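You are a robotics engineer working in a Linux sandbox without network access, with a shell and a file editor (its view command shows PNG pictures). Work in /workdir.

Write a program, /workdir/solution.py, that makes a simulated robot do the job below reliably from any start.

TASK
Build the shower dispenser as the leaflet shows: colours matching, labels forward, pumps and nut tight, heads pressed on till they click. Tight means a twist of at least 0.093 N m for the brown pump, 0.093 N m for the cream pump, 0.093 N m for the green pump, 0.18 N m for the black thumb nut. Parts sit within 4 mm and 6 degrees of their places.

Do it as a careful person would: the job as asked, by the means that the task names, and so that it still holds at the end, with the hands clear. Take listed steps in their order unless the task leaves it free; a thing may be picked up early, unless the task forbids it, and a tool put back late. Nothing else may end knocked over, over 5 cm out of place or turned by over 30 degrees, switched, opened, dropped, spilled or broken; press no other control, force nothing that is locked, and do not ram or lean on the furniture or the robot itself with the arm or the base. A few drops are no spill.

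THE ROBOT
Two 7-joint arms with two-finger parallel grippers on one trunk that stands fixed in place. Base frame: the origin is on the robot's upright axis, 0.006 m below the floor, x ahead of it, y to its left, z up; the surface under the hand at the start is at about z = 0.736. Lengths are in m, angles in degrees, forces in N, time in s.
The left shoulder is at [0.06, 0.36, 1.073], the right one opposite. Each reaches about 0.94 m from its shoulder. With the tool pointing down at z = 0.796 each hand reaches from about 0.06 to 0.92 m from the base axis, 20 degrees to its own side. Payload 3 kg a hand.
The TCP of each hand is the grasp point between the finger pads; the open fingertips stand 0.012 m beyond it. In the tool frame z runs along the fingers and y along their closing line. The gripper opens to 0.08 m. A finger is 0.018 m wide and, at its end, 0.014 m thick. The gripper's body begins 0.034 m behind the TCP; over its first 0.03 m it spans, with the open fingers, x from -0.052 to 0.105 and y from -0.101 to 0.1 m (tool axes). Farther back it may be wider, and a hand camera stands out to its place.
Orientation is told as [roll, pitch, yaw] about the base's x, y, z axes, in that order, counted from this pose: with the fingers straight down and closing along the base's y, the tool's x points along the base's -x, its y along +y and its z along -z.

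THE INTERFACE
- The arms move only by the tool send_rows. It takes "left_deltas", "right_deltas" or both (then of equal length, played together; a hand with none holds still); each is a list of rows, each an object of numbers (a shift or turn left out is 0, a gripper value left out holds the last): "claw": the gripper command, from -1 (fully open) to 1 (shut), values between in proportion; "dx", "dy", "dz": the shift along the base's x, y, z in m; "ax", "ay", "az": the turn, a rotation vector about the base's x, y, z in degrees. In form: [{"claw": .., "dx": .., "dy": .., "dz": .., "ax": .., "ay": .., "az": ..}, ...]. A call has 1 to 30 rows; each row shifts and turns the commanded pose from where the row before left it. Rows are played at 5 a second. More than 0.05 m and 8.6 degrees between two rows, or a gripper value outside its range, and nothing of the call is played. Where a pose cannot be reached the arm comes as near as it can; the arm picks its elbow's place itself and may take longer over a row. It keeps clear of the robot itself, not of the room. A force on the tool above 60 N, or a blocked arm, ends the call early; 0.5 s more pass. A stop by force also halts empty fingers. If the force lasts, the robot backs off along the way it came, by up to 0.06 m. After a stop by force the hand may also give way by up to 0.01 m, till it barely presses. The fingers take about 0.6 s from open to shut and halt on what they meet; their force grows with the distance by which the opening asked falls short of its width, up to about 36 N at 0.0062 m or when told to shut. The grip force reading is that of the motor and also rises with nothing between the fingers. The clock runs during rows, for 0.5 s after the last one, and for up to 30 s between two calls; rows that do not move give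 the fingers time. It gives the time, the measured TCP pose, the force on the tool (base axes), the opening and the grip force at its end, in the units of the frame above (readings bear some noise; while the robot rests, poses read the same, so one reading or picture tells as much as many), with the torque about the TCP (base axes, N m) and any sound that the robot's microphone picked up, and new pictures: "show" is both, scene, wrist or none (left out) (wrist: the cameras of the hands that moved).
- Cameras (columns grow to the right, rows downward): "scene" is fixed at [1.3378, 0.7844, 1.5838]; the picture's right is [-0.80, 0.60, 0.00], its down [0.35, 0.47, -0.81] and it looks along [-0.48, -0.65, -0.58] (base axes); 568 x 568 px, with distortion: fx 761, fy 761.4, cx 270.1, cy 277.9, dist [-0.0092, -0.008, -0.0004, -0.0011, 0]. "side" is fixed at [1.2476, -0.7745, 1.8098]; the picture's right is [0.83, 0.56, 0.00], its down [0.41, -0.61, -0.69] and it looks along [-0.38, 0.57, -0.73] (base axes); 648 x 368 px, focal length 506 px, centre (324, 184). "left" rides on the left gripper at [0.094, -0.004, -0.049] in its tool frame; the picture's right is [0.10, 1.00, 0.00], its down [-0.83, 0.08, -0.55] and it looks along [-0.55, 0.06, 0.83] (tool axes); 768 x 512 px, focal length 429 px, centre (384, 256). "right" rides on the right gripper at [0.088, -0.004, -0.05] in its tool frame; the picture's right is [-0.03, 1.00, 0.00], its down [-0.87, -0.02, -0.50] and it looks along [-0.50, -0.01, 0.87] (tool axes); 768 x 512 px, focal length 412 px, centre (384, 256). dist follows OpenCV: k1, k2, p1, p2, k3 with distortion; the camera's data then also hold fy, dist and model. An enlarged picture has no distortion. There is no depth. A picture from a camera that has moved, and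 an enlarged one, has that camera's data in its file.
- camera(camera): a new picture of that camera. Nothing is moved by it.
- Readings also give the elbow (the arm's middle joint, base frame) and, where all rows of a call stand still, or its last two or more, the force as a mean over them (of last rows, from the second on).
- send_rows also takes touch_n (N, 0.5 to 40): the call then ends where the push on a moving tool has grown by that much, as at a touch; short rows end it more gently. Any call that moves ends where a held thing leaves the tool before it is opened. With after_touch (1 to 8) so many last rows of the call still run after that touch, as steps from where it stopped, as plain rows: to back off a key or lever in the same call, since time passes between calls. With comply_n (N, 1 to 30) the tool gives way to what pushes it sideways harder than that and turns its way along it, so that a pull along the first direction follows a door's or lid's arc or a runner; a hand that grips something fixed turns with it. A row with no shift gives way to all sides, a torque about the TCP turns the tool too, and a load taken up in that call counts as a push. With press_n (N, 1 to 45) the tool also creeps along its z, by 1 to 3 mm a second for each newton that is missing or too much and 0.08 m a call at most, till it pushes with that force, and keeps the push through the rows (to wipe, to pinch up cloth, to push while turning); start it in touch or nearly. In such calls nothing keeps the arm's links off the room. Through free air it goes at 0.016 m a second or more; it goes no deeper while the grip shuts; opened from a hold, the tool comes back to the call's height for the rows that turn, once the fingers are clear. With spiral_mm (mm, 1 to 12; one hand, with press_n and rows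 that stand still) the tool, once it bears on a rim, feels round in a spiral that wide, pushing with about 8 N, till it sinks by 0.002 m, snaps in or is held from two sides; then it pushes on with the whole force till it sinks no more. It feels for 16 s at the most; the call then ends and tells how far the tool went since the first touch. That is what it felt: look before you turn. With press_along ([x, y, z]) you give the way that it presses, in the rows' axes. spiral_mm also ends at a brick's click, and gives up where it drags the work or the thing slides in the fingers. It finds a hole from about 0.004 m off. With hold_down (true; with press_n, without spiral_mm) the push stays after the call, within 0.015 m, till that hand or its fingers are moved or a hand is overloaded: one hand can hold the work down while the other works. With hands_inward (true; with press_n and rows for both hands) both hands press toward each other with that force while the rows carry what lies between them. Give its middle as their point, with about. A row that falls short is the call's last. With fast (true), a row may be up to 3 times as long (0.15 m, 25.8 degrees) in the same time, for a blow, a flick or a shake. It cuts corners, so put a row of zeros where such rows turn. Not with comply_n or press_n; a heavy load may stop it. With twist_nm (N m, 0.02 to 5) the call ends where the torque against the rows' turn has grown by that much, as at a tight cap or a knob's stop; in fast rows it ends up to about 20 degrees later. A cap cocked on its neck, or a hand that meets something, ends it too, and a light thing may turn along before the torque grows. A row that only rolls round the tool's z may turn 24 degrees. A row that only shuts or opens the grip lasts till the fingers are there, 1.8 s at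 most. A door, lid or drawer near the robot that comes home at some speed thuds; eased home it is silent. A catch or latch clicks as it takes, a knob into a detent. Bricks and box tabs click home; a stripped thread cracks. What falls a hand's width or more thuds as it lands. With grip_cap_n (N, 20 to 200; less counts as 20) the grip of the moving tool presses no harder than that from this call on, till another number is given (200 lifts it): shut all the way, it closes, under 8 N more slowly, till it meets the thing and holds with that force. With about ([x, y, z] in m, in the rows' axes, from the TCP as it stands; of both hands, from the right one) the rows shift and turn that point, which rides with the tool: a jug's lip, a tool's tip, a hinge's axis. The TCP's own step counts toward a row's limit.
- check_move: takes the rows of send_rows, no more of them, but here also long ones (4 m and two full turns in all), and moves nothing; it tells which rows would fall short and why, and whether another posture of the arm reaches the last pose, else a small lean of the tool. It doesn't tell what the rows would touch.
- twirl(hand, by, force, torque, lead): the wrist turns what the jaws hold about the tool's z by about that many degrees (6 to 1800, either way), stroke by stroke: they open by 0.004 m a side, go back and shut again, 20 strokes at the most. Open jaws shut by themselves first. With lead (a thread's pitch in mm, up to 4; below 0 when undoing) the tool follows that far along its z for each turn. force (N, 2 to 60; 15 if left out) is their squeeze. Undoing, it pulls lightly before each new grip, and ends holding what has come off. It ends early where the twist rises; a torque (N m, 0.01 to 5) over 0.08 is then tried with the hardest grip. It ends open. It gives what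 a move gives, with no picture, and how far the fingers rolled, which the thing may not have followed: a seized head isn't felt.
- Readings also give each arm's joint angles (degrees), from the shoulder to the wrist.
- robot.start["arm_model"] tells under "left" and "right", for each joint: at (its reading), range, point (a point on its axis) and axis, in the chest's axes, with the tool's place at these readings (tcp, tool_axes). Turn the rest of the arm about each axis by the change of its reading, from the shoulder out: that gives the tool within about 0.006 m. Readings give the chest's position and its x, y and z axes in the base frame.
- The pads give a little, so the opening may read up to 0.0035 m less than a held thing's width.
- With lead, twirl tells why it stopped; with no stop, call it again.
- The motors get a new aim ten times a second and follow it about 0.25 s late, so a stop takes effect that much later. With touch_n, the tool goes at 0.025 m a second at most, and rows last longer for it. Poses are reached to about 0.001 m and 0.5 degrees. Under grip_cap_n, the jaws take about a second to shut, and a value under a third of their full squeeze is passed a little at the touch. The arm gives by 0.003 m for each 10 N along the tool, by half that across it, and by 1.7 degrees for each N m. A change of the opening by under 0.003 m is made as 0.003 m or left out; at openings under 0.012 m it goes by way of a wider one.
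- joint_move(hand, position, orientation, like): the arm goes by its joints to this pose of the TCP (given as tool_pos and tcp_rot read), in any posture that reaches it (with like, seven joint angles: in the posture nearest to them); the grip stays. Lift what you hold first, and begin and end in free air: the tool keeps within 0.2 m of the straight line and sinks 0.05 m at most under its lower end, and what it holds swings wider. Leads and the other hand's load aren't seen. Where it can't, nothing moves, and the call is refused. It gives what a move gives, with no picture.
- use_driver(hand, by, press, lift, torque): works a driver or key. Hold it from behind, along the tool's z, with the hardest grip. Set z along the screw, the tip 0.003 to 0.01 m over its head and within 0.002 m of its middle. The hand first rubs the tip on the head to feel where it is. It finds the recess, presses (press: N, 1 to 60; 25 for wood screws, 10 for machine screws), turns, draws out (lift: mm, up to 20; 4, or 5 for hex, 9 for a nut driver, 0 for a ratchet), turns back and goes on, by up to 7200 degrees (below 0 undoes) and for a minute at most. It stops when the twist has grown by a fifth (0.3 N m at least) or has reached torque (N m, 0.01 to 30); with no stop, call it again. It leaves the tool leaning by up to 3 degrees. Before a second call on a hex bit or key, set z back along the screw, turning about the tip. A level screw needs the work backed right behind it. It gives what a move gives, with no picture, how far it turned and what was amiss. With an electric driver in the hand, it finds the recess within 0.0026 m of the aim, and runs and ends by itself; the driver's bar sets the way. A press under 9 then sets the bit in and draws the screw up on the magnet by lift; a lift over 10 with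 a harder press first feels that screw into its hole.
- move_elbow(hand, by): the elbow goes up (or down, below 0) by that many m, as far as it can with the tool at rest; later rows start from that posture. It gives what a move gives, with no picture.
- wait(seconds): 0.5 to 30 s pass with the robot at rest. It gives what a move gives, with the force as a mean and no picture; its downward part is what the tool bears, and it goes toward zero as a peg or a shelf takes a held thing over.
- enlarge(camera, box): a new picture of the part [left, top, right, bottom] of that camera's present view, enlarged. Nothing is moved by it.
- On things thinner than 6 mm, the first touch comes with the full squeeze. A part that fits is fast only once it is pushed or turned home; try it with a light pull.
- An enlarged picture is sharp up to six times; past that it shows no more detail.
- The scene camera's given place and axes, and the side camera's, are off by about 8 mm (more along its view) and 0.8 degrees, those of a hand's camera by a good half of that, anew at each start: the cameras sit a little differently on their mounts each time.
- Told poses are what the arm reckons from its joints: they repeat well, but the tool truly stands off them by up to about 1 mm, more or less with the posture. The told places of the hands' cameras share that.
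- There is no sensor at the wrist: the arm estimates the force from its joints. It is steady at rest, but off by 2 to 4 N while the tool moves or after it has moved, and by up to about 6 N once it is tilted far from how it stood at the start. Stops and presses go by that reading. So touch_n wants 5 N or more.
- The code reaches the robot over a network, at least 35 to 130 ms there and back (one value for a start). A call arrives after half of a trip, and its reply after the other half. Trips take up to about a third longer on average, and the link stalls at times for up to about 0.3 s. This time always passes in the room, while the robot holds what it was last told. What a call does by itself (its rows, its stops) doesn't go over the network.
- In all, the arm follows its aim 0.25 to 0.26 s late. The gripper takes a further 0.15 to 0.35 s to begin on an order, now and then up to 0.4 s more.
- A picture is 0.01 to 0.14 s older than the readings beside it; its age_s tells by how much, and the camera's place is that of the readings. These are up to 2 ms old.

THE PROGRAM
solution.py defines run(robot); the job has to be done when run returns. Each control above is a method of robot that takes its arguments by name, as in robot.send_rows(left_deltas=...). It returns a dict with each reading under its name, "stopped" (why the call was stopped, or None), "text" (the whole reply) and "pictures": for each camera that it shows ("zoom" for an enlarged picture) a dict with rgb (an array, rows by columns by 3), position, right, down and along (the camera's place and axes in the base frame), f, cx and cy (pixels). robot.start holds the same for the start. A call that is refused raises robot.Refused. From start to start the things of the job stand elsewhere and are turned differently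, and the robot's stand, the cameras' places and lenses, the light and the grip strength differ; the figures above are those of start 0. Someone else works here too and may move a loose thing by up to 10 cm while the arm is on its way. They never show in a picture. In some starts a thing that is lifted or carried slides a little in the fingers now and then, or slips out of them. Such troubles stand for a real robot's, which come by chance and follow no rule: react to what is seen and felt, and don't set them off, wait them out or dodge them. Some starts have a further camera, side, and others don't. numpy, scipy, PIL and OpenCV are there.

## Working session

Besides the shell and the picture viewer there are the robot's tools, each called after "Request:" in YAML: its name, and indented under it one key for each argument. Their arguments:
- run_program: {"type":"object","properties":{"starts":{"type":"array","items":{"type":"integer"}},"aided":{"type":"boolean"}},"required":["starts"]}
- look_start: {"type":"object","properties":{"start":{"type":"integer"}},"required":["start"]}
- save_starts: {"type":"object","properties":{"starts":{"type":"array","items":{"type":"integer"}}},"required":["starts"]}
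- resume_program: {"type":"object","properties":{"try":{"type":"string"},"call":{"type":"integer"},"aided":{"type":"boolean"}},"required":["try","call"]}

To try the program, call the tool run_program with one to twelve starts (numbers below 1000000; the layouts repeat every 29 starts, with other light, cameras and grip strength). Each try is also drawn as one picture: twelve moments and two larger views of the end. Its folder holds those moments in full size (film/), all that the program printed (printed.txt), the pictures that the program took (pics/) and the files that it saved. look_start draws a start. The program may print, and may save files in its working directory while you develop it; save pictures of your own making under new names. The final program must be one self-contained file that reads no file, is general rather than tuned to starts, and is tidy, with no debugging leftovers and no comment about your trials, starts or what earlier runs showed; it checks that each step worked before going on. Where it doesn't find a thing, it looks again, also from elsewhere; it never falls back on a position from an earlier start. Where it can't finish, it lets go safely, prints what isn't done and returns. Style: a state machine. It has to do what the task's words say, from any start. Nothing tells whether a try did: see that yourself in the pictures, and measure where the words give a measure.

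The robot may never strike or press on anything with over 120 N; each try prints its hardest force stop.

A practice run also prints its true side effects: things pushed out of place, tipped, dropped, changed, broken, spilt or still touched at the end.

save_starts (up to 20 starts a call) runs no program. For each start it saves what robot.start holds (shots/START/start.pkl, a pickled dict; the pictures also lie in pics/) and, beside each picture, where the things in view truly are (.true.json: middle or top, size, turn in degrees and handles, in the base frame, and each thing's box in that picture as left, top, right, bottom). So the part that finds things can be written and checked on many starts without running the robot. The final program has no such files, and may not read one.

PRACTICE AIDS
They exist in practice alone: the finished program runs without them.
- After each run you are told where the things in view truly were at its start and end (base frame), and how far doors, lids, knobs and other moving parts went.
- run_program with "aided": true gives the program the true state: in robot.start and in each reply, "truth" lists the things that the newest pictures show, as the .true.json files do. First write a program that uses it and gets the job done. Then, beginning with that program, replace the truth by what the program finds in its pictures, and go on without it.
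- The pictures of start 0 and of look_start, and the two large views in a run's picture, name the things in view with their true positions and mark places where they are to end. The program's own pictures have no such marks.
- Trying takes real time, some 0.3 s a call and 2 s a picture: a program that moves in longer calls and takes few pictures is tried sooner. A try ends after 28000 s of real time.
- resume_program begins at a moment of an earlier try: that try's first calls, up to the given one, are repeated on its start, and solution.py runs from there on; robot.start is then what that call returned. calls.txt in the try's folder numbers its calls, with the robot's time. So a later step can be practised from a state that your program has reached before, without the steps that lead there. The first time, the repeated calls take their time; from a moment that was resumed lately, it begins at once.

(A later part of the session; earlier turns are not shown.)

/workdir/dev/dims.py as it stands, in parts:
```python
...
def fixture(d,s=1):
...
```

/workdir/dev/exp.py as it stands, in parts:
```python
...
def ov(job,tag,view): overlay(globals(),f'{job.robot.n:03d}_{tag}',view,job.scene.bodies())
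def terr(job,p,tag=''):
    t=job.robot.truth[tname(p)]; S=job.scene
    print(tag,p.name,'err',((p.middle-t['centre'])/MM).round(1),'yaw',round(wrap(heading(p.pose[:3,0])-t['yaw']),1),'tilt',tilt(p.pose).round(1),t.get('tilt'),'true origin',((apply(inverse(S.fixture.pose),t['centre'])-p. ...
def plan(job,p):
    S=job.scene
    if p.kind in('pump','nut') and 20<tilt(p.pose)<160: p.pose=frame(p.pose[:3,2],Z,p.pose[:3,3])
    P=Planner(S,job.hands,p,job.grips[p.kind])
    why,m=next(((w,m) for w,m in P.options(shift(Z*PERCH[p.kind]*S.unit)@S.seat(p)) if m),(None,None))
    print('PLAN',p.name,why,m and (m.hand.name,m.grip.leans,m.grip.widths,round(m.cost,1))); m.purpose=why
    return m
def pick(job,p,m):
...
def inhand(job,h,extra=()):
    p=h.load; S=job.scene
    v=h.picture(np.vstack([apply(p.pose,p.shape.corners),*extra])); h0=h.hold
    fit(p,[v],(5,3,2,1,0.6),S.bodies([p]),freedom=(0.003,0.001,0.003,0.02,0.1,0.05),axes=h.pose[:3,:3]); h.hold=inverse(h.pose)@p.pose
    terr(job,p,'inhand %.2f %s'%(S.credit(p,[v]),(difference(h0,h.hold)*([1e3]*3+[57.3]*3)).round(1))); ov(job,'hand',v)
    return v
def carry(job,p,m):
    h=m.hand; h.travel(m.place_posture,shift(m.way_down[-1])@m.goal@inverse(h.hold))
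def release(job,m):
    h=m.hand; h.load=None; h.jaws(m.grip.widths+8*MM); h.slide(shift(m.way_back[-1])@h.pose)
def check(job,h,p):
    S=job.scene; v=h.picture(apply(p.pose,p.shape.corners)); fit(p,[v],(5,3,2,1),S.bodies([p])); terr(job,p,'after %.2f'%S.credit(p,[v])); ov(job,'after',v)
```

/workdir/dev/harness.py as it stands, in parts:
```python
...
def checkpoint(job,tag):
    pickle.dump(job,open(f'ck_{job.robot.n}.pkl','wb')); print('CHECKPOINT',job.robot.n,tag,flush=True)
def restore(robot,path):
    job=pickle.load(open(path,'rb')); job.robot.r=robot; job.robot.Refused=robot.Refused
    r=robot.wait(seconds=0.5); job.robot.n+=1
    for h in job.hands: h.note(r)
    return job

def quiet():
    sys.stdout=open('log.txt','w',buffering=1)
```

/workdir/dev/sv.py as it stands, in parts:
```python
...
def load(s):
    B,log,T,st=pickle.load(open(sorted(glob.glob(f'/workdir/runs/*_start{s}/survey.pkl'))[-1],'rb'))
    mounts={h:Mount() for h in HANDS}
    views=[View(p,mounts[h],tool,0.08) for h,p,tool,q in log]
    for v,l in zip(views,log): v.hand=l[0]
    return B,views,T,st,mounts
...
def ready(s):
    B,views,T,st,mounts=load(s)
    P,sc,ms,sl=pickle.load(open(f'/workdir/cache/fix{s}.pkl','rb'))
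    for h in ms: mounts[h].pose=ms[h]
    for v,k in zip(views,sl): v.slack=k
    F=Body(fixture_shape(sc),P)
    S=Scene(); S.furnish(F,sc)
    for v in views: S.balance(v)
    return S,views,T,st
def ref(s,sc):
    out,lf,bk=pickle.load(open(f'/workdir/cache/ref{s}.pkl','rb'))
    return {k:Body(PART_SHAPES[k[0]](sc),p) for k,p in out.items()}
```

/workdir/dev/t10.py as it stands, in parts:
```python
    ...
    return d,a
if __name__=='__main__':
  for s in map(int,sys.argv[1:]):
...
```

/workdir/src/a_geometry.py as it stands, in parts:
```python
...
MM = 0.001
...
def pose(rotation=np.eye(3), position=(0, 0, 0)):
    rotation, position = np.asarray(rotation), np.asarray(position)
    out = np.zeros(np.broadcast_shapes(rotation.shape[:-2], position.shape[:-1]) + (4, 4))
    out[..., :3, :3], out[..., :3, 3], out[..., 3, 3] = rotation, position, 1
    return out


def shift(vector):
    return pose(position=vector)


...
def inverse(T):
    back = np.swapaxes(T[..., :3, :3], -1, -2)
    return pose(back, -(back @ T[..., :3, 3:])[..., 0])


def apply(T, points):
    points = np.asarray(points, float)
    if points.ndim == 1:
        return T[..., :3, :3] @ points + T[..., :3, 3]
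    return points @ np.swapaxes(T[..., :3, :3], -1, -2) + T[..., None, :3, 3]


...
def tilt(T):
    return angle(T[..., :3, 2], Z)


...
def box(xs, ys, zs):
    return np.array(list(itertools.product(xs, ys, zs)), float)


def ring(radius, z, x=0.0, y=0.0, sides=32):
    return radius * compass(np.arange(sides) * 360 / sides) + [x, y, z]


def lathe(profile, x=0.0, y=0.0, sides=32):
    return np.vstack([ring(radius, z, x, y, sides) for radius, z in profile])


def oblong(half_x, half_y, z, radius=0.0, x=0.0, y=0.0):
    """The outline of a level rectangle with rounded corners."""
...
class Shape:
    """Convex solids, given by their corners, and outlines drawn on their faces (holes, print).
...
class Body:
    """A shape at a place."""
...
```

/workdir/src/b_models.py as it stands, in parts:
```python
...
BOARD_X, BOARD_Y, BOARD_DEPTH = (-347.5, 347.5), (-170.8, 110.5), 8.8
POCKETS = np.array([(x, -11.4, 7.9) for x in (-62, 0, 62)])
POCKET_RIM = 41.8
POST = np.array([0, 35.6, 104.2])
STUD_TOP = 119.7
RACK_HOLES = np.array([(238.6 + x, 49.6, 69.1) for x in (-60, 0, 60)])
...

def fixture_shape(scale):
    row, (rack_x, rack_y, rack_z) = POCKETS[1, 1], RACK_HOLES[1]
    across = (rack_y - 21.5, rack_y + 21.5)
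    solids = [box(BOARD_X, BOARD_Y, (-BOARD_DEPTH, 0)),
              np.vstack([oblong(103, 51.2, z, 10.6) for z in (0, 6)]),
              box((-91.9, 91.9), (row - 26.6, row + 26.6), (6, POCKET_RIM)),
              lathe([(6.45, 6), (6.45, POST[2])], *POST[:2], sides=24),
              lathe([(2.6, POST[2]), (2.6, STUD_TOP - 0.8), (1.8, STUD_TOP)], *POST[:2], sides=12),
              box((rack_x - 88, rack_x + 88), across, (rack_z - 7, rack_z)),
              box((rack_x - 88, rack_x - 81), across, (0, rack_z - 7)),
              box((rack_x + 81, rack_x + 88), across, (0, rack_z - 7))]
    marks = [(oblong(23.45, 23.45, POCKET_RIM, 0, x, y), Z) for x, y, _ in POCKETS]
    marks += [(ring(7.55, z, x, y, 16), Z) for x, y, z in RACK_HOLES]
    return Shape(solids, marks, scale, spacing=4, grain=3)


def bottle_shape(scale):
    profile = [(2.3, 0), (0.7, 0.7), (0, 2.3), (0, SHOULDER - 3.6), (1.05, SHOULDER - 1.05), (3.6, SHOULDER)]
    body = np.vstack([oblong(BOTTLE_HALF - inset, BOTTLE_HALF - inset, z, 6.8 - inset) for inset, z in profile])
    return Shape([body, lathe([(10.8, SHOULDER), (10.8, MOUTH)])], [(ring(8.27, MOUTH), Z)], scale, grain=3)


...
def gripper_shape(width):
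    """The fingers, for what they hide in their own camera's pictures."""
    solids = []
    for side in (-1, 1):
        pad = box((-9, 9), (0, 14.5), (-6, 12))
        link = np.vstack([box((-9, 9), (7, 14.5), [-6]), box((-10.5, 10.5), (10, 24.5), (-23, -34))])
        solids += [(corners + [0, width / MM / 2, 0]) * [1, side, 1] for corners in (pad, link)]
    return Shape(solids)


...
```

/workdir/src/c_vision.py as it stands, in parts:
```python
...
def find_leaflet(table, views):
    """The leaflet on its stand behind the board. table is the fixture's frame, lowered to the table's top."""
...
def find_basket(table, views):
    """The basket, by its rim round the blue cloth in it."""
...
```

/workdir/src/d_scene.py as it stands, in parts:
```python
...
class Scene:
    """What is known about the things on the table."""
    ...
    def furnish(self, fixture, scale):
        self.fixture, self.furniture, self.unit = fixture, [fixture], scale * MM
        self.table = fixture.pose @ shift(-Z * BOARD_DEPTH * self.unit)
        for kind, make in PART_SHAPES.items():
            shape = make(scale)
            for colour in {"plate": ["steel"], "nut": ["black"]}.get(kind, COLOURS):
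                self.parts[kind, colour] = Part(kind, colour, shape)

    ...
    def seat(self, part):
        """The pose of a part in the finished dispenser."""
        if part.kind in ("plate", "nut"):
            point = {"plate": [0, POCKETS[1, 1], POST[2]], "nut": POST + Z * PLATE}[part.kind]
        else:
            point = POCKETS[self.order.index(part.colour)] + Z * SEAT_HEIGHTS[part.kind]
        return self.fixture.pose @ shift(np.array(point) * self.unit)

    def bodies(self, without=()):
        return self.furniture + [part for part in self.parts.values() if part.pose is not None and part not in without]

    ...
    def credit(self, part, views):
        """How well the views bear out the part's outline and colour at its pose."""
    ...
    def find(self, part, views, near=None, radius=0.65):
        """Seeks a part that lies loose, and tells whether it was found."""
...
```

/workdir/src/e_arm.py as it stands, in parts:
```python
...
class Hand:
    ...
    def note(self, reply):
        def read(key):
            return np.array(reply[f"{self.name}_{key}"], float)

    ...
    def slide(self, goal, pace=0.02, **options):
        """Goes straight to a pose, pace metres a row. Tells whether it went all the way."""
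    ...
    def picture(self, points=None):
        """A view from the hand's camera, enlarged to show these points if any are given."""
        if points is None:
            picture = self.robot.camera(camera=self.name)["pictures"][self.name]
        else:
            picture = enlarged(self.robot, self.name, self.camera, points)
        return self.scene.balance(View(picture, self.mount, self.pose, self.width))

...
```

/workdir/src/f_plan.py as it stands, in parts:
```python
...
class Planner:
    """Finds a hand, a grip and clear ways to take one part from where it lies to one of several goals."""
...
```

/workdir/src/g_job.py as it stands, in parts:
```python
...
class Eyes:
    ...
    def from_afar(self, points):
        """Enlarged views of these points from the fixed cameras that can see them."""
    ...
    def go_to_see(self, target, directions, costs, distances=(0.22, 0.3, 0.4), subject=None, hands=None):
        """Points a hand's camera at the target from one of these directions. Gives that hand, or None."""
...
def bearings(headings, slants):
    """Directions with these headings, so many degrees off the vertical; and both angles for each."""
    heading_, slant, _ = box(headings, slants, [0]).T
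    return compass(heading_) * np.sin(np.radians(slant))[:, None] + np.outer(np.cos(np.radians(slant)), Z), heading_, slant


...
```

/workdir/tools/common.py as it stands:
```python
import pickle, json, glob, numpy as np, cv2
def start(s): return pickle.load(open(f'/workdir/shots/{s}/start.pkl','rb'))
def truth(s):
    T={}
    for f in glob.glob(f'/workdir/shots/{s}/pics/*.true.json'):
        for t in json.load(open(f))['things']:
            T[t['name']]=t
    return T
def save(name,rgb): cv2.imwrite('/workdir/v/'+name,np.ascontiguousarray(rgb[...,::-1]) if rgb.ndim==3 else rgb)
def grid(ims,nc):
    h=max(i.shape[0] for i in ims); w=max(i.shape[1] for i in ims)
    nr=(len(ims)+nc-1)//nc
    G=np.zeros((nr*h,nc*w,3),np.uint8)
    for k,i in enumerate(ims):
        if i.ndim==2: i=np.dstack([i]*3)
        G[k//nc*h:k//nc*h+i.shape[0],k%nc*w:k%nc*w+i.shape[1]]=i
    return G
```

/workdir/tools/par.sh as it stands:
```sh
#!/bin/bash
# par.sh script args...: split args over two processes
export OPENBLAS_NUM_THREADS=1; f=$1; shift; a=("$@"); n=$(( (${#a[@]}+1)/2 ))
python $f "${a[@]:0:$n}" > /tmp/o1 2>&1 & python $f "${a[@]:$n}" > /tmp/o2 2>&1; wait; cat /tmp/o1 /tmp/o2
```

View /workdir/v/a.png

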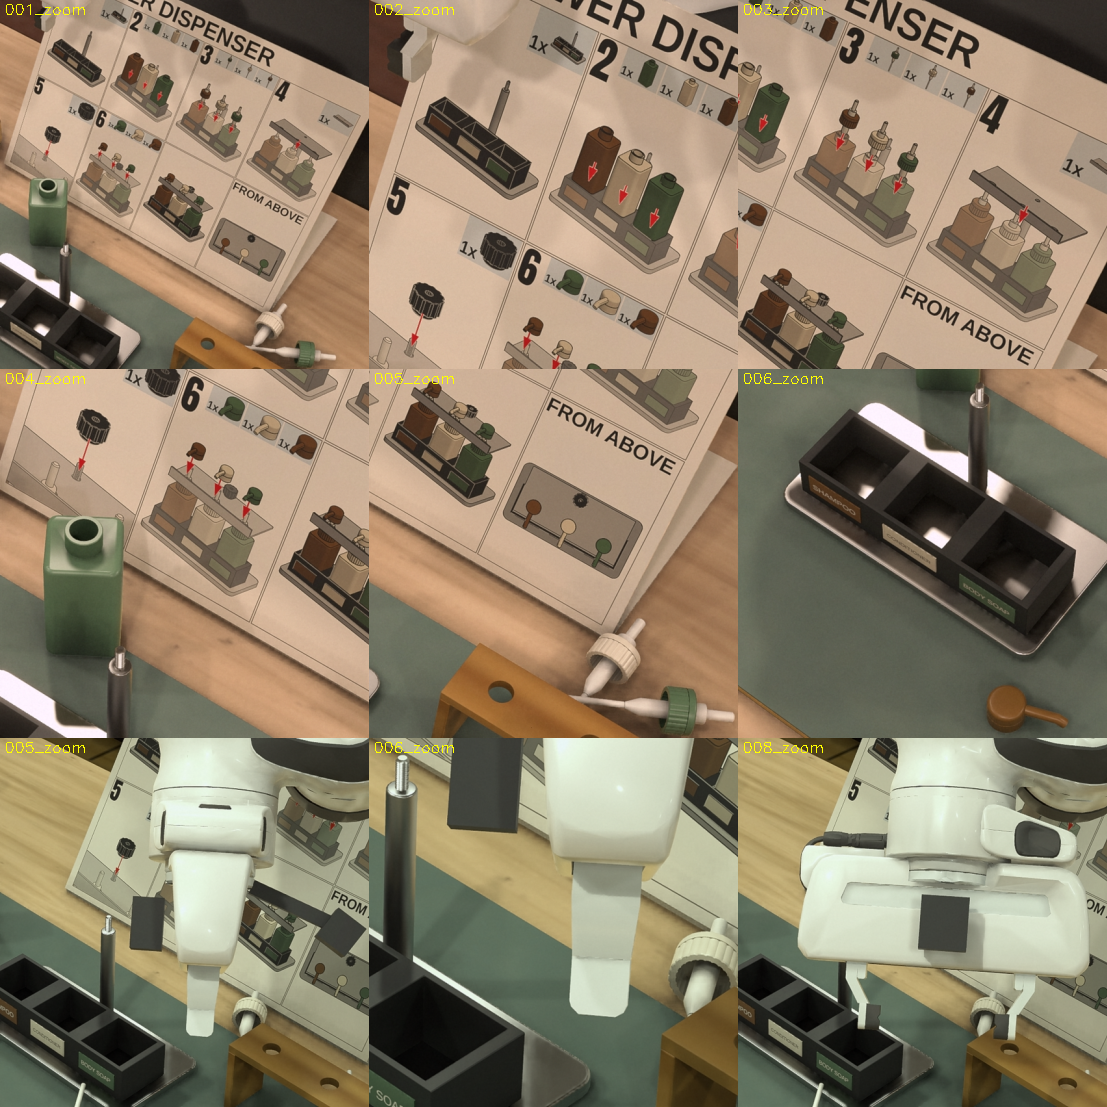

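```bash
cd /workdir && python - <<'E'
import re
p='src/b_models.py'; s=open(p).read()
a=s.index('def fixture_shape'); b=s.index('def bottle_shape')
s=s[:a]+'''def bench_pieces():
    """The solids and marks of the board with its rack."""
    rack_x, rack_y, rack_z = RACK_HOLES[1]
    across = (rack_y - 21.5, rack_y + 21.5)
    solids = [box(BOARD_X, BOARD_Y, (-BOARD_DEPTH, 0)),
              box((rack_x - 88, rack_x + 88), across, (rack_z - 7, rack_z)),
              box((rack_x - 88, rack_x - 81), across, (0, rack_z - 7)),
              box((rack_x + 81, rack_x + 88), across, (0, rack_z - 7))]
    return solids, [(ring(7.55, z, x, y, 16), Z) for x, y, z in RACK_HOLES]


def holder_pieces():
    row = POCKETS[1, 1]
    solids = [np.vstack([oblong(103, 51.2, z, 10.6) for z in (0, 6)]),
              box((-91.9, 91.9), (row - 26.6, row + 26.6), (6, POCKET_RIM)),
              lathe([(6.45, 6), (6.45, POST[2])], *POST[:2], sides=24),
              lathe([(2.6, POST[2]), (2.6, STUD_TOP - 0.8), (1.8, STUD_TOP)], *POST[:2], sides=12)]
    return solids, [(oblong(23.45, 23.45, POCKET_RIM, 0, x, y), Z) for x, y, _ in POCKETS]


def fixture_shape(scale):
    return Shape(*(a + b for a, b in zip(bench_pieces(), holder_pieces())), scale, spacing=4)


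'''+s[b:]
open(p,'w').write(s)
p='src/d_scene.py'; s=open(p).read()
s=s.replace('''        self.fixture, self.furniture, self.unit = fixture, [fixture], scale * MM
''','''        self.fixture = Body(Shape(*bench_pieces(), scale, spacing=4, grain=3), fixture.pose)
        self.holder = Body(Shape(*holder_pieces(), scale, spacing=3, grain=3), fixture.pose)
        self.furniture, self.unit = [self.fixture, self.holder], scale * MM
''')
s=s.replace("return self.fixture.pose @ shift(np.array(point) * self.unit)","return self.holder.pose @ shift(np.array(point) * self.unit)")
open(p,'w').write(s)
E
sed -n 125,140p runs/012_start28/calls.txt | cut -c1-150; grep -n "#13[0-9]" runs/012_start28/log.txt | cut -c1-200; grep -n "after" runs/012_start28/log.txt
```

```text
125 215.4 s joint_move
126 215.5 s enlarge
127 215.7 s enlarge
128 215.8 s enlarge
129 216.7 s send_rows
130 220.1 s send_rows
131 221.5 s send_rows
132 222.7 s send_rows
133 222.8 s enlarge
134 227.0 s joint_move
135 229.7 s joint_move
136 231.7 s joint_move
137 233.7 s joint_move
138 235.7 s send_rows
139 235.8 s enlarge
140 238.4 s send_rows
28:   #130 l send_ [-0.5, -0.1, -69.9] {touch_n: 6} z 0.8228 F [3.6, -1.8, 2.0] Tz -0.49 w 28.5 g 33.5  | 
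29:   #131 l send_  {w: 37.2} z 0.8229 F [3.6, -1.8, 2.1] Tz -0.5 w 37.5 g 0.1  | 
30:   #132 l send_ [0.0, 50.0, 0.0]  z 0.8235 F [4.1, -2.3, 1.2] Tz -0.56 w 37.5 g 0.0  | 
33:   #138 r send_  {w: 41.2} z 0.8713 F [0.5, 1.9, 0.0] Tz 0.1 w 41.3 g 0.1  | 
16:after 0.88 brown bottle err [0.8 0.6 1.1] yaw -0.2 tilt 0.1 0 true origin [-63.  -10.3   7. ]
31:after 0.39 brown pump err [1.3 7.8 5.3] yaw -82.7 tilt 31.3 0 true origin [297.6  50.6  69.4]
```

```bash
cd /workdir && cat >> dev/exp.py <<'E'
def refurnish(job):
    S=job.scene; old=S.parts; extra=S.furniture[1:]; S.parts={}
    S.furnish(S.fixture,S.unit/MM); S.furniture+=extra
    for k,p in S.parts.items(): p.pose=old[k].pose
    for h in job.hands: h.load=None
def tholder(job):
    t=job.robot.truth['dispenser holder']; print('   holder',t['centre'],t['yaw'])
def tw(job,h,**k):
    r=job.robot.twirl(hand=h.name,**k); h.note(r); return r
E
cat > solution.py <<'E'
import sys; sys.path[:0]=['/workdir/src','/workdir/dev']
from exp import *
def run(robot):
    quiet(); job=restore(robot,'/workdir/runs/012_start28/ck_152.pkl'); job.robot.n=134; refurnish(job); S=job.scene
    for c in COLOURS: S.parts['bottle',c].pose=S.seat(S.parts['bottle',c])
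    p=S.parts['pump','brown']; p.pose=shift(S.at([297.6,50.6,69.2]))
    m=plan(job,p); h=m.hand; pick(job,p,m); carry(job,p,m); b=S.parts['bottle','brown']; v=inhand(job,h,[apply(b.pose,b.shape.solids[1])])
    for k,w in enumerate(job.eyes.from_afar(apply(p.pose,p.shape.corners))): ov(job,f'afar{k}',w)
    fit(b,[v],(3,2,1),S.bodies([b]),LEVEL); terr(job,b); ov(job,'b',v)
    goal=m.goal.copy(); goal[:2,3]=b.pose[:2,3]
    tool=goal@inverse(h.hold); h.slide(shift(Z*0.075)@tool); h.slide(shift(Z*0.025)@tool,0.01,touch_n=6); v=inhand(job,h,[apply(b.pose,b.shape.solids[1])])
    fit(b,[v],(3,2,1),S.bodies([b]),LEVEL); terr(job,b); ov(job,'b',v); goal[:2,3]=b.pose[:2,3]; tool=goal@inverse(h.hold);  h.slide(shift(Z*0.012)@tool,0.01)
    job.move=m; checkpoint(job,'pump above')
    h.slide(shift(-Z*0.012)@tool,0.002,touch_n=6); inhand(job,h); terr(job,p,'touch'); print('height',(p.pose[2,3]-b.pose[2,3])/S.unit); tholder(job)
    checkpoint(job,'touch')
    for k in range(3):
        r=tw(job,h,by=360,force=20,torque=0.13,lead=3); ov(job,'tw',h.picture(apply(p.pose,p.shape.solids[0]))); terr(job,p,'twirl'); h.picture(); tholder(job)
        for k,w in enumerate(job.eyes.from_afar(apply(p.pose,p.shape.corners))): ov(job,f'afar{k}',w)
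        print(r['text'][:300])
E
```

```text
(no output)
```

Request:
resume_program:
  try: "012_start28"
  call: 133
  aided: true

```text
start 28: the program ran to its end; ended at 341 s after 39 calls; force stops 0; side effects: the hand isn't clear of shower set bottle0; picture: runs/013_start28/film.png
truly, at the start (base frame, m): brown dispenser bottle middle [0.641, -0.174, 0.786], turned -52.0 degrees; cream dispenser bottle middle [0.523, -0.285, 0.777], turned 54.0 degrees; green dispenser bottle middle [0.638, -0.255, 0.786], turned -67.0 degrees; lock plate middle [0.845, -0.228, 0.748], turned 122.0 degrees; brown pump middle [0.769, 0.056, 0.755], turned 144.0 degrees; cream pump middle [0.646, 0.111, 0.755], turned 50.0 degrees; green pump middle [0.665, 0.196, 0.755], turned -104.0 degrees; black thumb nut middle [0.758, 0.179, 0.748], turned 142.0 degrees; brown pump head middle [0.56, 0.117, 0.75], turned -11.0 degrees; cream pump head middle [0.709, 0.29, 0.75], turned -162.0 degrees; green pump head middle [0.555, 0.237, 0.75], turned -126.0 degrees; dispenser holder middle [0.667, -0.027, 0.8], turned 92.0 degrees; shower dispenser leaflet middle [0.419, -0.026, 0.862], turned 87.0 degrees; dispenser work board middle [0.696, -0.026, 0.77], turned 92.0 degrees; blue pyjama top middle [0.642, -0.586, 0.768], its own corners (two of the hem, then the upper outer ends) [[0.635, -0.507, 0.738], [0.645, -0.579, 0.737], [0.545, -0.638, 0.737], [0.717, -0.529, 0.737]], the middle of its top edge [0.621, -0.671, 0.741], 21% lying open
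truly, at the end (base frame, m): brown dispenser bottle middle [0.68, -0.088, 0.793], turned 91.0 degrees; cream dispenser bottle middle [0.678, -0.027, 0.793], turned 91.0 degrees; green dispenser bottle middle [0.676, 0.033, 0.793], turned 92.0 degrees; lock plate middle [0.845, -0.228, 0.748], turned 122.0 degrees; brown pump middle [0.68, -0.088, 0.816], turned -132.0 degrees; cream pump middle [0.65, 0.109, 0.754], turned -28.0 degrees; green pump middle [0.669, 0.194, 0.754], turned -26.0 degrees; black thumb nut middle [0.758, 0.179, 0.748], turned 142.0 degrees; cream pump head middle [0.709, 0.29, 0.75], turned -162.0 degrees; dispenser holder middle [0.667, -0.027, 0.8], turned 92.0 degrees; dispenser work board middle [0.696, -0.027, 0.77], turned 92.0 degrees; shower dispenser leaflet middle [0.419, -0.026, 0.862], turned 87.0 degrees
```

```bash
cd /workdir && cut -c1-250 runs/013_start28/log.txt | grep -v "^right_\|^left_\|^chest"; ls runs/013_start28/ov; tail -25 runs/013_start28/calls.txt | grep -B1 twirl
```

```text
PLAN brown pump seat ('left', 0.0, 0.02922337234073711, 1.4)
   #139 l send_  {w: 41.2} z 0.8724 F [0.3, 2.1, -0.5] Tz -0.08 w 41.6 g 0.1  | 
before brown pump err [-1.   0.  -0.2] yaw -73.0 tilt 0.0 0 true origin [297.6  49.6  69.4]
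hover 0.81 brown pump err [ 0.2 -0.6 -0.1] yaw -72.7 tilt 0.0 0 true origin [297.6  49.6  69.4]
   #141 l send_ [1.2, -0.6, -49.9] {touch_n: 10} z 0.8228 F [-0.3, 0.3, -1.8] Tz -0.16 w 41.6 g 0.1  | 
   #142 l send_  {w: 0.0} z 0.8228 F [0.3, -0.1, -2.3] Tz -0.19 w 28.8 g 33.7  | 
   #143 l send_ [0.0, 0.0, 10.0]  z 0.8318 F [0.8, -1.0, -1.5] Tz -0.04 w 28.8 g 34.0  | 
   #144 l send_ [0.0, 0.0, 76.0]  z 0.9088 F [-0.2, 0.9, 0.7] Tz -0.05 w 28.8 g 34.3  | 
inhand 0.78 [ 2.2  0.  -1.8 -0.1  0.1 -0.7] brown pump err [0.  1.4 1.7] yaw -72.0 tilt 0.2 0 true origin [297.6  49.6 156.8]
inhand 0.81 [ 0.6 -0.2 -0.7 -0.  -0.2 -0.5] brown pump err [0.7 2.  2.9] yaw -71.0 tilt 0.2 0 true origin [-64.1 -10.3 180.1]
 brown bottle err [-0.2 -0.2  0.9] yaw -0.6 tilt 0.0 0 true origin [-62.  -11.4   7. ]
   #152 l send_ [0.1, -0.3, -10.8]  z 0.9219 F [1.7, -0.4, 1.0] Tz -0.07 w 28.8 g 33.6  | 
   #153 l send_ [-0.3, -0.7, -50.4] {touch_n: 6} z 0.8711 F [0.1, -0.4, 0.7] Tz 0.08 w 28.8 g 33.7  | 
inhand 0.77 [-0.5  0.1  0.7  0.1  1.  -0.1] brown pump err [0.4 1.8 2. ] yaw -71.4 tilt 1.2 1 true origin [-64.1 -10.3 118.2]
 brown bottle err [-0.2  0.1  0.9] yaw -0.5 tilt 0.0 0 true origin [-62.  -11.4   7. ]
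   #155 l send_ [0.4, 0.8, -11.8]  z 0.8593 F [0.8, -1.0, 1.2] Tz 0.05 w 28.8 g 34.0  | 
CHECKPOINT 155 pump above
   #156 l send_ [0.2, 0.8, -24.0] {touch_n: 6} z 0.8524 F [0.6, -0.8, -0.3] Tz -0.01 w 28.8 g 34.0 STOP row 8: touch | 
inhand 0.44 [-0.1  0.1 -0.1 -0.  -0.5  0. ] brown pump err [0.2 1.8 2.3] yaw -71.5 tilt 0.3 1 true origin [-64.1 -11.3  98.8]
touch brown pump err [0.2 1.8 2.3] yaw -71.5 tilt 0.3 1 true origin [-64.1 -11.3  98.8]
height 93.32573306119703
   holder [0.667, -0.027, 0.8] 92.0
CHECKPOINT 157 touch
   #158 l twirl  {by: 360, force: 20, torque: 0.13, lead: 3} z 0.8517 F [1.1, -1.0, 0.4] Tz -0.03 w 44.8 g 0.0  | fingers rolled: 360.0 strokes: 4
twirl brown pump err [-0.2  2.7  8.6] yaw -76.8 tilt 0.3 0 true origin [-63.1 -11.3  91.7]
   holder [0.667, -0.027, 0.8] 92.0
clock: 282.5
   #163 l twirl  {by: 360, force: 20, torque: 0.13, lead: 3} z 0.8495 F [0.2, 0.2, -0.1] Tz -0.11 w 44.7 g 0.2  | fingers rolled: 360.0 strokes: 4
twirl brown pump err [0.2 1.9 9.4] yaw -78.2 tilt 0.6 0 true origin [-62.  -11.4  88.7]
   holder [0.667, -0.027, 0.8] 92.0
clock: 312.7
   #168 l twirl  {by: 360, force: 20, torque: 0.13, lead: 3} z 0.8493 F [0.4, 0.5, -1.1] Tz -0.04 w 44.5 g 0.0 STOP the twist at the wrist rose to the torque asked for | fingers rolled: 192.0 strokes: 4
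twirl brown pump err [-1.1  2.4 10.3] yaw 153.8 tilt 0.9 0 true origin [-62.  -11.4  87.7]
   holder [0.667, -0.027, 0.8] 92.0
clock: 340.0

140_hover.jpg
145_hand.jpg
149_hand.jpg
151_afar0.jpg
151_afar1.jpg
151_b.jpg
154_b.jpg
154_hand.jpg
157_hand.jpg
159_tw.jpg
162_afar0.jpg
162_afar1.jpg
164_tw.jpg
167_afar0.jpg
167_afar1.jpg
169_tw.jpg
172_afar0.jpg
172_afar1.jpg
157 253.0 s enlarge
158 282.5 s twirl
--
162 283.1 s enlarge
163 312.7 s twirl
--
167 313.2 s enlarge
168 340.0 s twirl
```

```bash
cd /workdir && python - <<'E'
p='dev/exp.py'; s=open(p).read()
s=s.replace("freedom=(0.003,0.001,0.003,0.02,0.1,0.05),axes=h.pose[:3,:3]); h.hold","freedom=(0.002,0.001,0.002,0.02,0.1,0.05),axes=h.pose[:3,:3],stretch=[[1,1,1]]); h.hold")
s=s.replace("    fit(p,[v],(5,3,2,1,0.6)","    g=fit(p,[v],(5,3,2,1,0.6)").replace("'inhand %.2f %s'%(S.credit(p,[v]),","'inhand g %.3f %.2f %s'%(g[0],S.credit(p,[v]),")
s=s.replace("fit(p,[v],(5,3,2,1),S.bodies([p])); terr(job,p,'after","fit(p,[v],(3,2,1),S.bodies([p]),freedom=(0.002,0.002,0.0005,0.01,0.01,0.1)); terr(job,p,'after")
s+='''
def relook(job,p):
    S=job.scene; old=p.centre; vs=[]
    for hd in (90,270):
        d,a,b=bearings([hd-30,hd,hd+30],[25,35]); h=job.eyes.go_to_see(old,d,0*a,subject=p); vs.append(h.picture())
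    S.find(p,vs,old,0.1); terr(job,p,'relook')
def afar(job,pts,tag='afar'):
    vs=job.eyes.from_afar(pts)
    for k,w in enumerate(vs): ov(job,f'{tag}{k}',w)
    return vs
'''
open(p,'w').write(s)
E
cat > solution.py <<'E'
import sys; sys.path[:0]=['/workdir/src','/workdir/dev']
from exp import *
def run(robot):
    quiet(); job=restore(robot,'/workdir/runs/013_start28/ck_157.pkl'); job.robot.n=173; S=job.scene
    p=S.parts['pump','brown']; h=job.move.hand; h.load=None; p.pose=S.seat(p); h.slide(shift(0.06*Z)@h.pose)
    h.picture(); print(job.robot.truth['brown pump'])
    for c in COLOURS[1:]:
        p=S.parts['pump',c]; b=S.parts['bottle',c]; relook(job,p)
        m=plan(job,p); h=m.hand; pick(job,p,m); carry(job,p,m); inhand(job,h)
        tool=m.goal@inverse(h.hold); h.slide(shift(Z*0.07)@tool); h.slide(tool,0.005,touch_n=6); release(job,m); p.pose=m.goal.copy(); p.pose[2,3]=S.at(RACK_HOLES[0])[2]; check(job,h,p)
        m=plan(job,p); h=m.hand; pick(job,p,m); carry(job,p,m); v=inhand(job,h,[apply(b.pose,b.shape.solids[1])])
        fit(b,[v],(3,2,1),S.bodies([b]),LEVEL); terr(job,b)
        goal=m.goal.copy(); goal[:2,3]=b.pose[:2,3]
        tool=goal@inverse(h.hold); h.slide(shift(Z*0.075)@tool); h.slide(shift(-Z*0.01)@tool,0.005,touch_n=6); inhand(job,h)
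        r=tw(job,h,by=1500,force=20,torque=0.15,lead=3); h.load=None; p.pose=S.seat(p); h.slide(shift(0.06*Z)@h.pose); check(job,h,p); tholder(job)
    checkpoint(job,'pumps done')
    p=S.parts['plate','steel']; relook(job,p)
    P=Planner(S,job.hands,p,job.grips['plate']); print('picks',len(P.picks),len(job.grips['plate'].costs))
E
```

```text
(no output)
```

Request:
resume_program:
  try: "013_start28"
  call: 172
  aided: true

```text
start 28: the program crashed; ended at 331 s after 8 calls; force stops 0; side effects: none; picture: runs/014_start28/film.png
truly, at the start (base frame, m): brown dispenser bottle middle [0.641, -0.174, 0.786], turned -52.0 degrees; cream dispenser bottle middle [0.523, -0.285, 0.777], turned 54.0 degrees; green dispenser bottle middle [0.638, -0.255, 0.786], turned -67.0 degrees; lock plate middle [0.845, -0.228, 0.748], turned 122.0 degrees; brown pump middle [0.769, 0.056, 0.755], turned 144.0 degrees; cream pump middle [0.646, 0.111, 0.755], turned 50.0 degrees; green pump middle [0.665, 0.196, 0.755], turned -104.0 degrees; black thumb nut middle [0.758, 0.179, 0.748], turned 142.0 degrees; brown pump head middle [0.56, 0.117, 0.75], turned -11.0 degrees; cream pump head middle [0.709, 0.29, 0.75], turned -162.0 degrees; green pump head middle [0.555, 0.237, 0.75], turned -126.0 degrees; dispenser holder middle [0.667, -0.027, 0.8], turned 92.0 degrees; shower dispenser leaflet middle [0.419, -0.026, 0.862], turned 87.0 degrees; dispenser work board middle [0.696, -0.026, 0.77], turned 92.0 degrees; blue pyjama top middle [0.642, -0.586, 0.768], its own corners (two of the hem, then the upper outer ends) [[0.635, -0.507, 0.738], [0.645, -0.579, 0.737], [0.545, -0.638, 0.737], [0.717, -0.529, 0.737]], the middle of its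 top edge [0.621, -0.671, 0.741], 21% lying open
truly, at the end (base frame, m): brown dispenser bottle middle [0.679, -0.088, 0.793], turned 93.0 degrees; cream dispenser bottle middle [0.677, -0.027, 0.793], turned 91.0 degrees; green dispenser bottle middle [0.676, 0.033, 0.793], turned 92.0 degrees; lock plate middle [0.845, -0.228, 0.748], turned 122.0 degrees; brown pump middle [0.679, -0.088, 0.816], turned -174.0 degrees; cream pump middle [0.65, 0.109, 0.754], turned -28.0 degrees; green pump middle [0.669, 0.194, 0.754], turned -26.0 degrees; black thumb nut middle [0.758, 0.179, 0.748], turned 142.0 degrees; brown pump head middle [0.56, 0.117, 0.75], turned -11.0 degrees; cream pump head middle [0.709, 0.29, 0.75], turned -162.0 degrees; green pump head middle [0.555, 0.237, 0.75], turned -126.0 degrees; dispenser holder middle [0.667, -0.027, 0.8], turned 92.0 degrees; dispenser work board middle [0.696, -0.027, 0.77], turned 92.0 degrees; shower dispenser leaflet middle [0.419, -0.026, 0.862], turned 87.0 degrees
Traceback (most recent call last):
  File "solution.py", line 9, in run
    m=plan(job,p); h=m.hand; pick(job,p,m); carry(job,p,m); inhand(job,h)
  File "/workdir/dev/exp.py", line 15, in plan
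    print('PLAN',p.name,why,m and (m.hand.name,m.grip.leans,m.grip.widths,round(m.cost,1))); m.purpose=why
                                                                                             ^^^^^^^^^
AttributeError: 'NoneType' object has no attribute 'purpose' and no __dict__ for setting new attributes
```

```bash
cd /workdir; cut -c1-230 runs/014_start28/log.txt | grep -v "^right_\|^left_\|^chest" | grep -v "send_.*| $"
```

```text
{'name': 'brown pump', 'centre': [0.679, -0.088, 0.816], 'size': [0.03, 0.03, 0.107], 'yaw': -174.0, 'tilt': 0, 'foot_top_z': [0.762, 0.869]}
relook cream pump err [ 0.1 -0.   0.3] yaw -11.1 tilt 86.4 86 true origin [138.9  13.4  24.7]
PLAN cream pump None None
```

```bash
cd /workdir/dev && cat > top.py <<'E'
from sv import *
COL={'brown':(40,70,130),'cream':(200,230,240),'green':(60,160,60),None:(150,150,150),'steel':(150,150,150),'black':(0,0,0)}
def scene_of(s):
    """offline scene with reference poses; furniture cached"""
    P,sc,ms,sl=pickle.load(open(f'/workdir/cache/fix{s}.pkl','rb'))
    S=Scene(); S.furnish(Body(None,P),sc); f=f'/workdir/cache/furn{s}.pkl'
    if not os.path.exists(f):
        S2,views,T,st=ready(s); lf,bk=find_leaflet(S2.table,views),find_basket(S2.table,views)
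        for p in st['pictures'].values(): p['rgb']=np.zeros_like(p['rgb'])
        pickle.dump(([(b.shape.solids,b.pose) for b in (lf,bk) if b],st),open(f,'wb'))
    fs,st=pickle.load(open(f,'rb'))
    S.furniture+=[Body(Shape([c/MM for c in so],spacing=8,grain=5),p) for so,p in fs]
    for k,p in pickle.load(open(f'/workdir/cache/ref{s}.pkl','rb'))[0].items(): S.parts[k[0],k[1] or {'plate':'steel','nut':'black'}[k[0]]].pose=p
    return S,st
def top(S,label,k=0.62):
    W,H=int(960*k),int(560*k); img=np.full((H,W,3),(150,190,215),np.uint8); B=inverse(S.fixture.pose)
    def px(p): q=apply(B,p)/MM; return np.stack([(q[...,0]+520)*k,(290-q[...,1])*k],-1).round().astype(np.int32)
    def dr(b,c,fill=True,sol=None):
        for so in sol or b.shape.solids:
            hull=cv2.convexHull(px(apply(b.pose,so)))
            if fill: cv2.fillConvexPoly(img,hull,c)
            cv2.polylines(img,[hull],True,(0,0,0) if fill else c,1)
    dr(S.fixture,(110,120,100),sol=S.fixture.shape.solids[:1])
    for b in S.furniture[1:]: dr(b,(220,220,220))
    for p in S.parts.values():
        if p.pose is None: continue
        dr(p,COL[p.colour]); t=tilt(p.pose)
        if t>3 and not(p.kind=='pump' and t>75): cv2.putText(img,'%d'%t,tuple((px(p.centre)+[8,-8]).tolist()),0,0.4,(0,0,255),1)
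    dr(S.fixture,(0,140,255),False,S.fixture.shape.solids[1:])
    for y,c in ((0.36,(255,0,0)),(-0.36,(0,0,255))): cv2.circle(img,tuple(px(np.array([0.06,y,0.75])).tolist()),int(800*k),c,1)
    cv2.putText(img,str(label),(5,20),0,0.7,(0,0,0),2); img[-1]=0; img[:,-1]=0
    return img
if __name__=='__main__':
    cv2.imwrite('/workdir/v/a.png',grid([top(scene_of(s)[0],s) for s in map(int,sys.argv[1:])],3))
E
../tools/par.sh top.py $(seq 0 28); python top.py $(seq 0 14)
```

```text
(no output)
```

View /workdir/v/a.png

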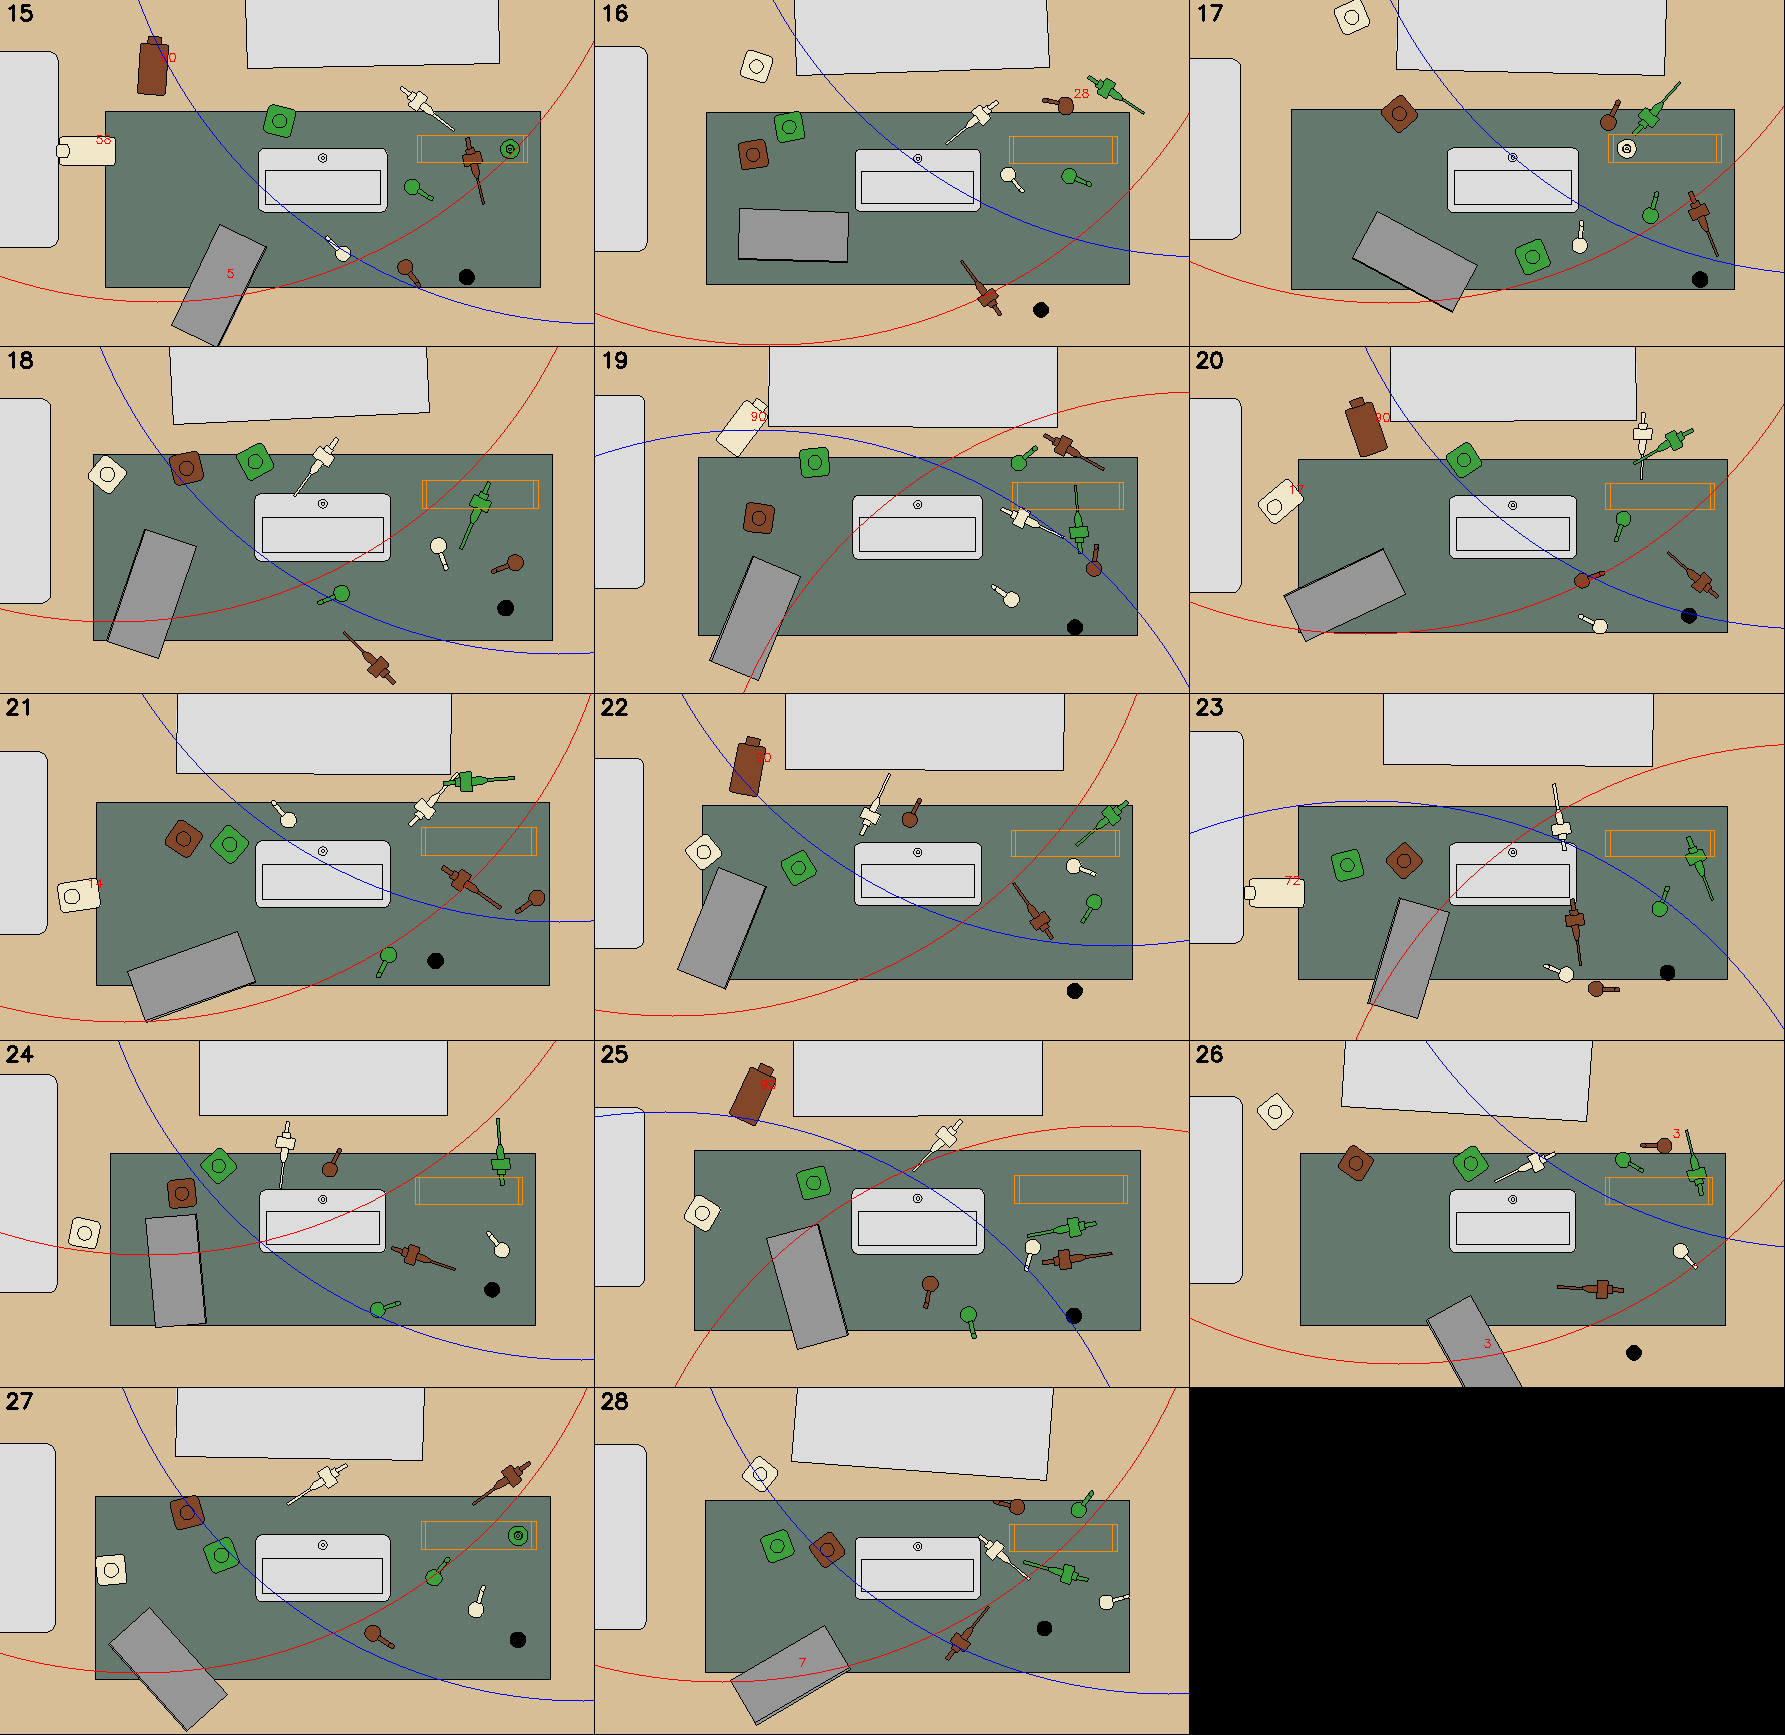

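```bash
cd /workdir/dev && python top.py $(seq 15 28)
```

```text
(no output)
```

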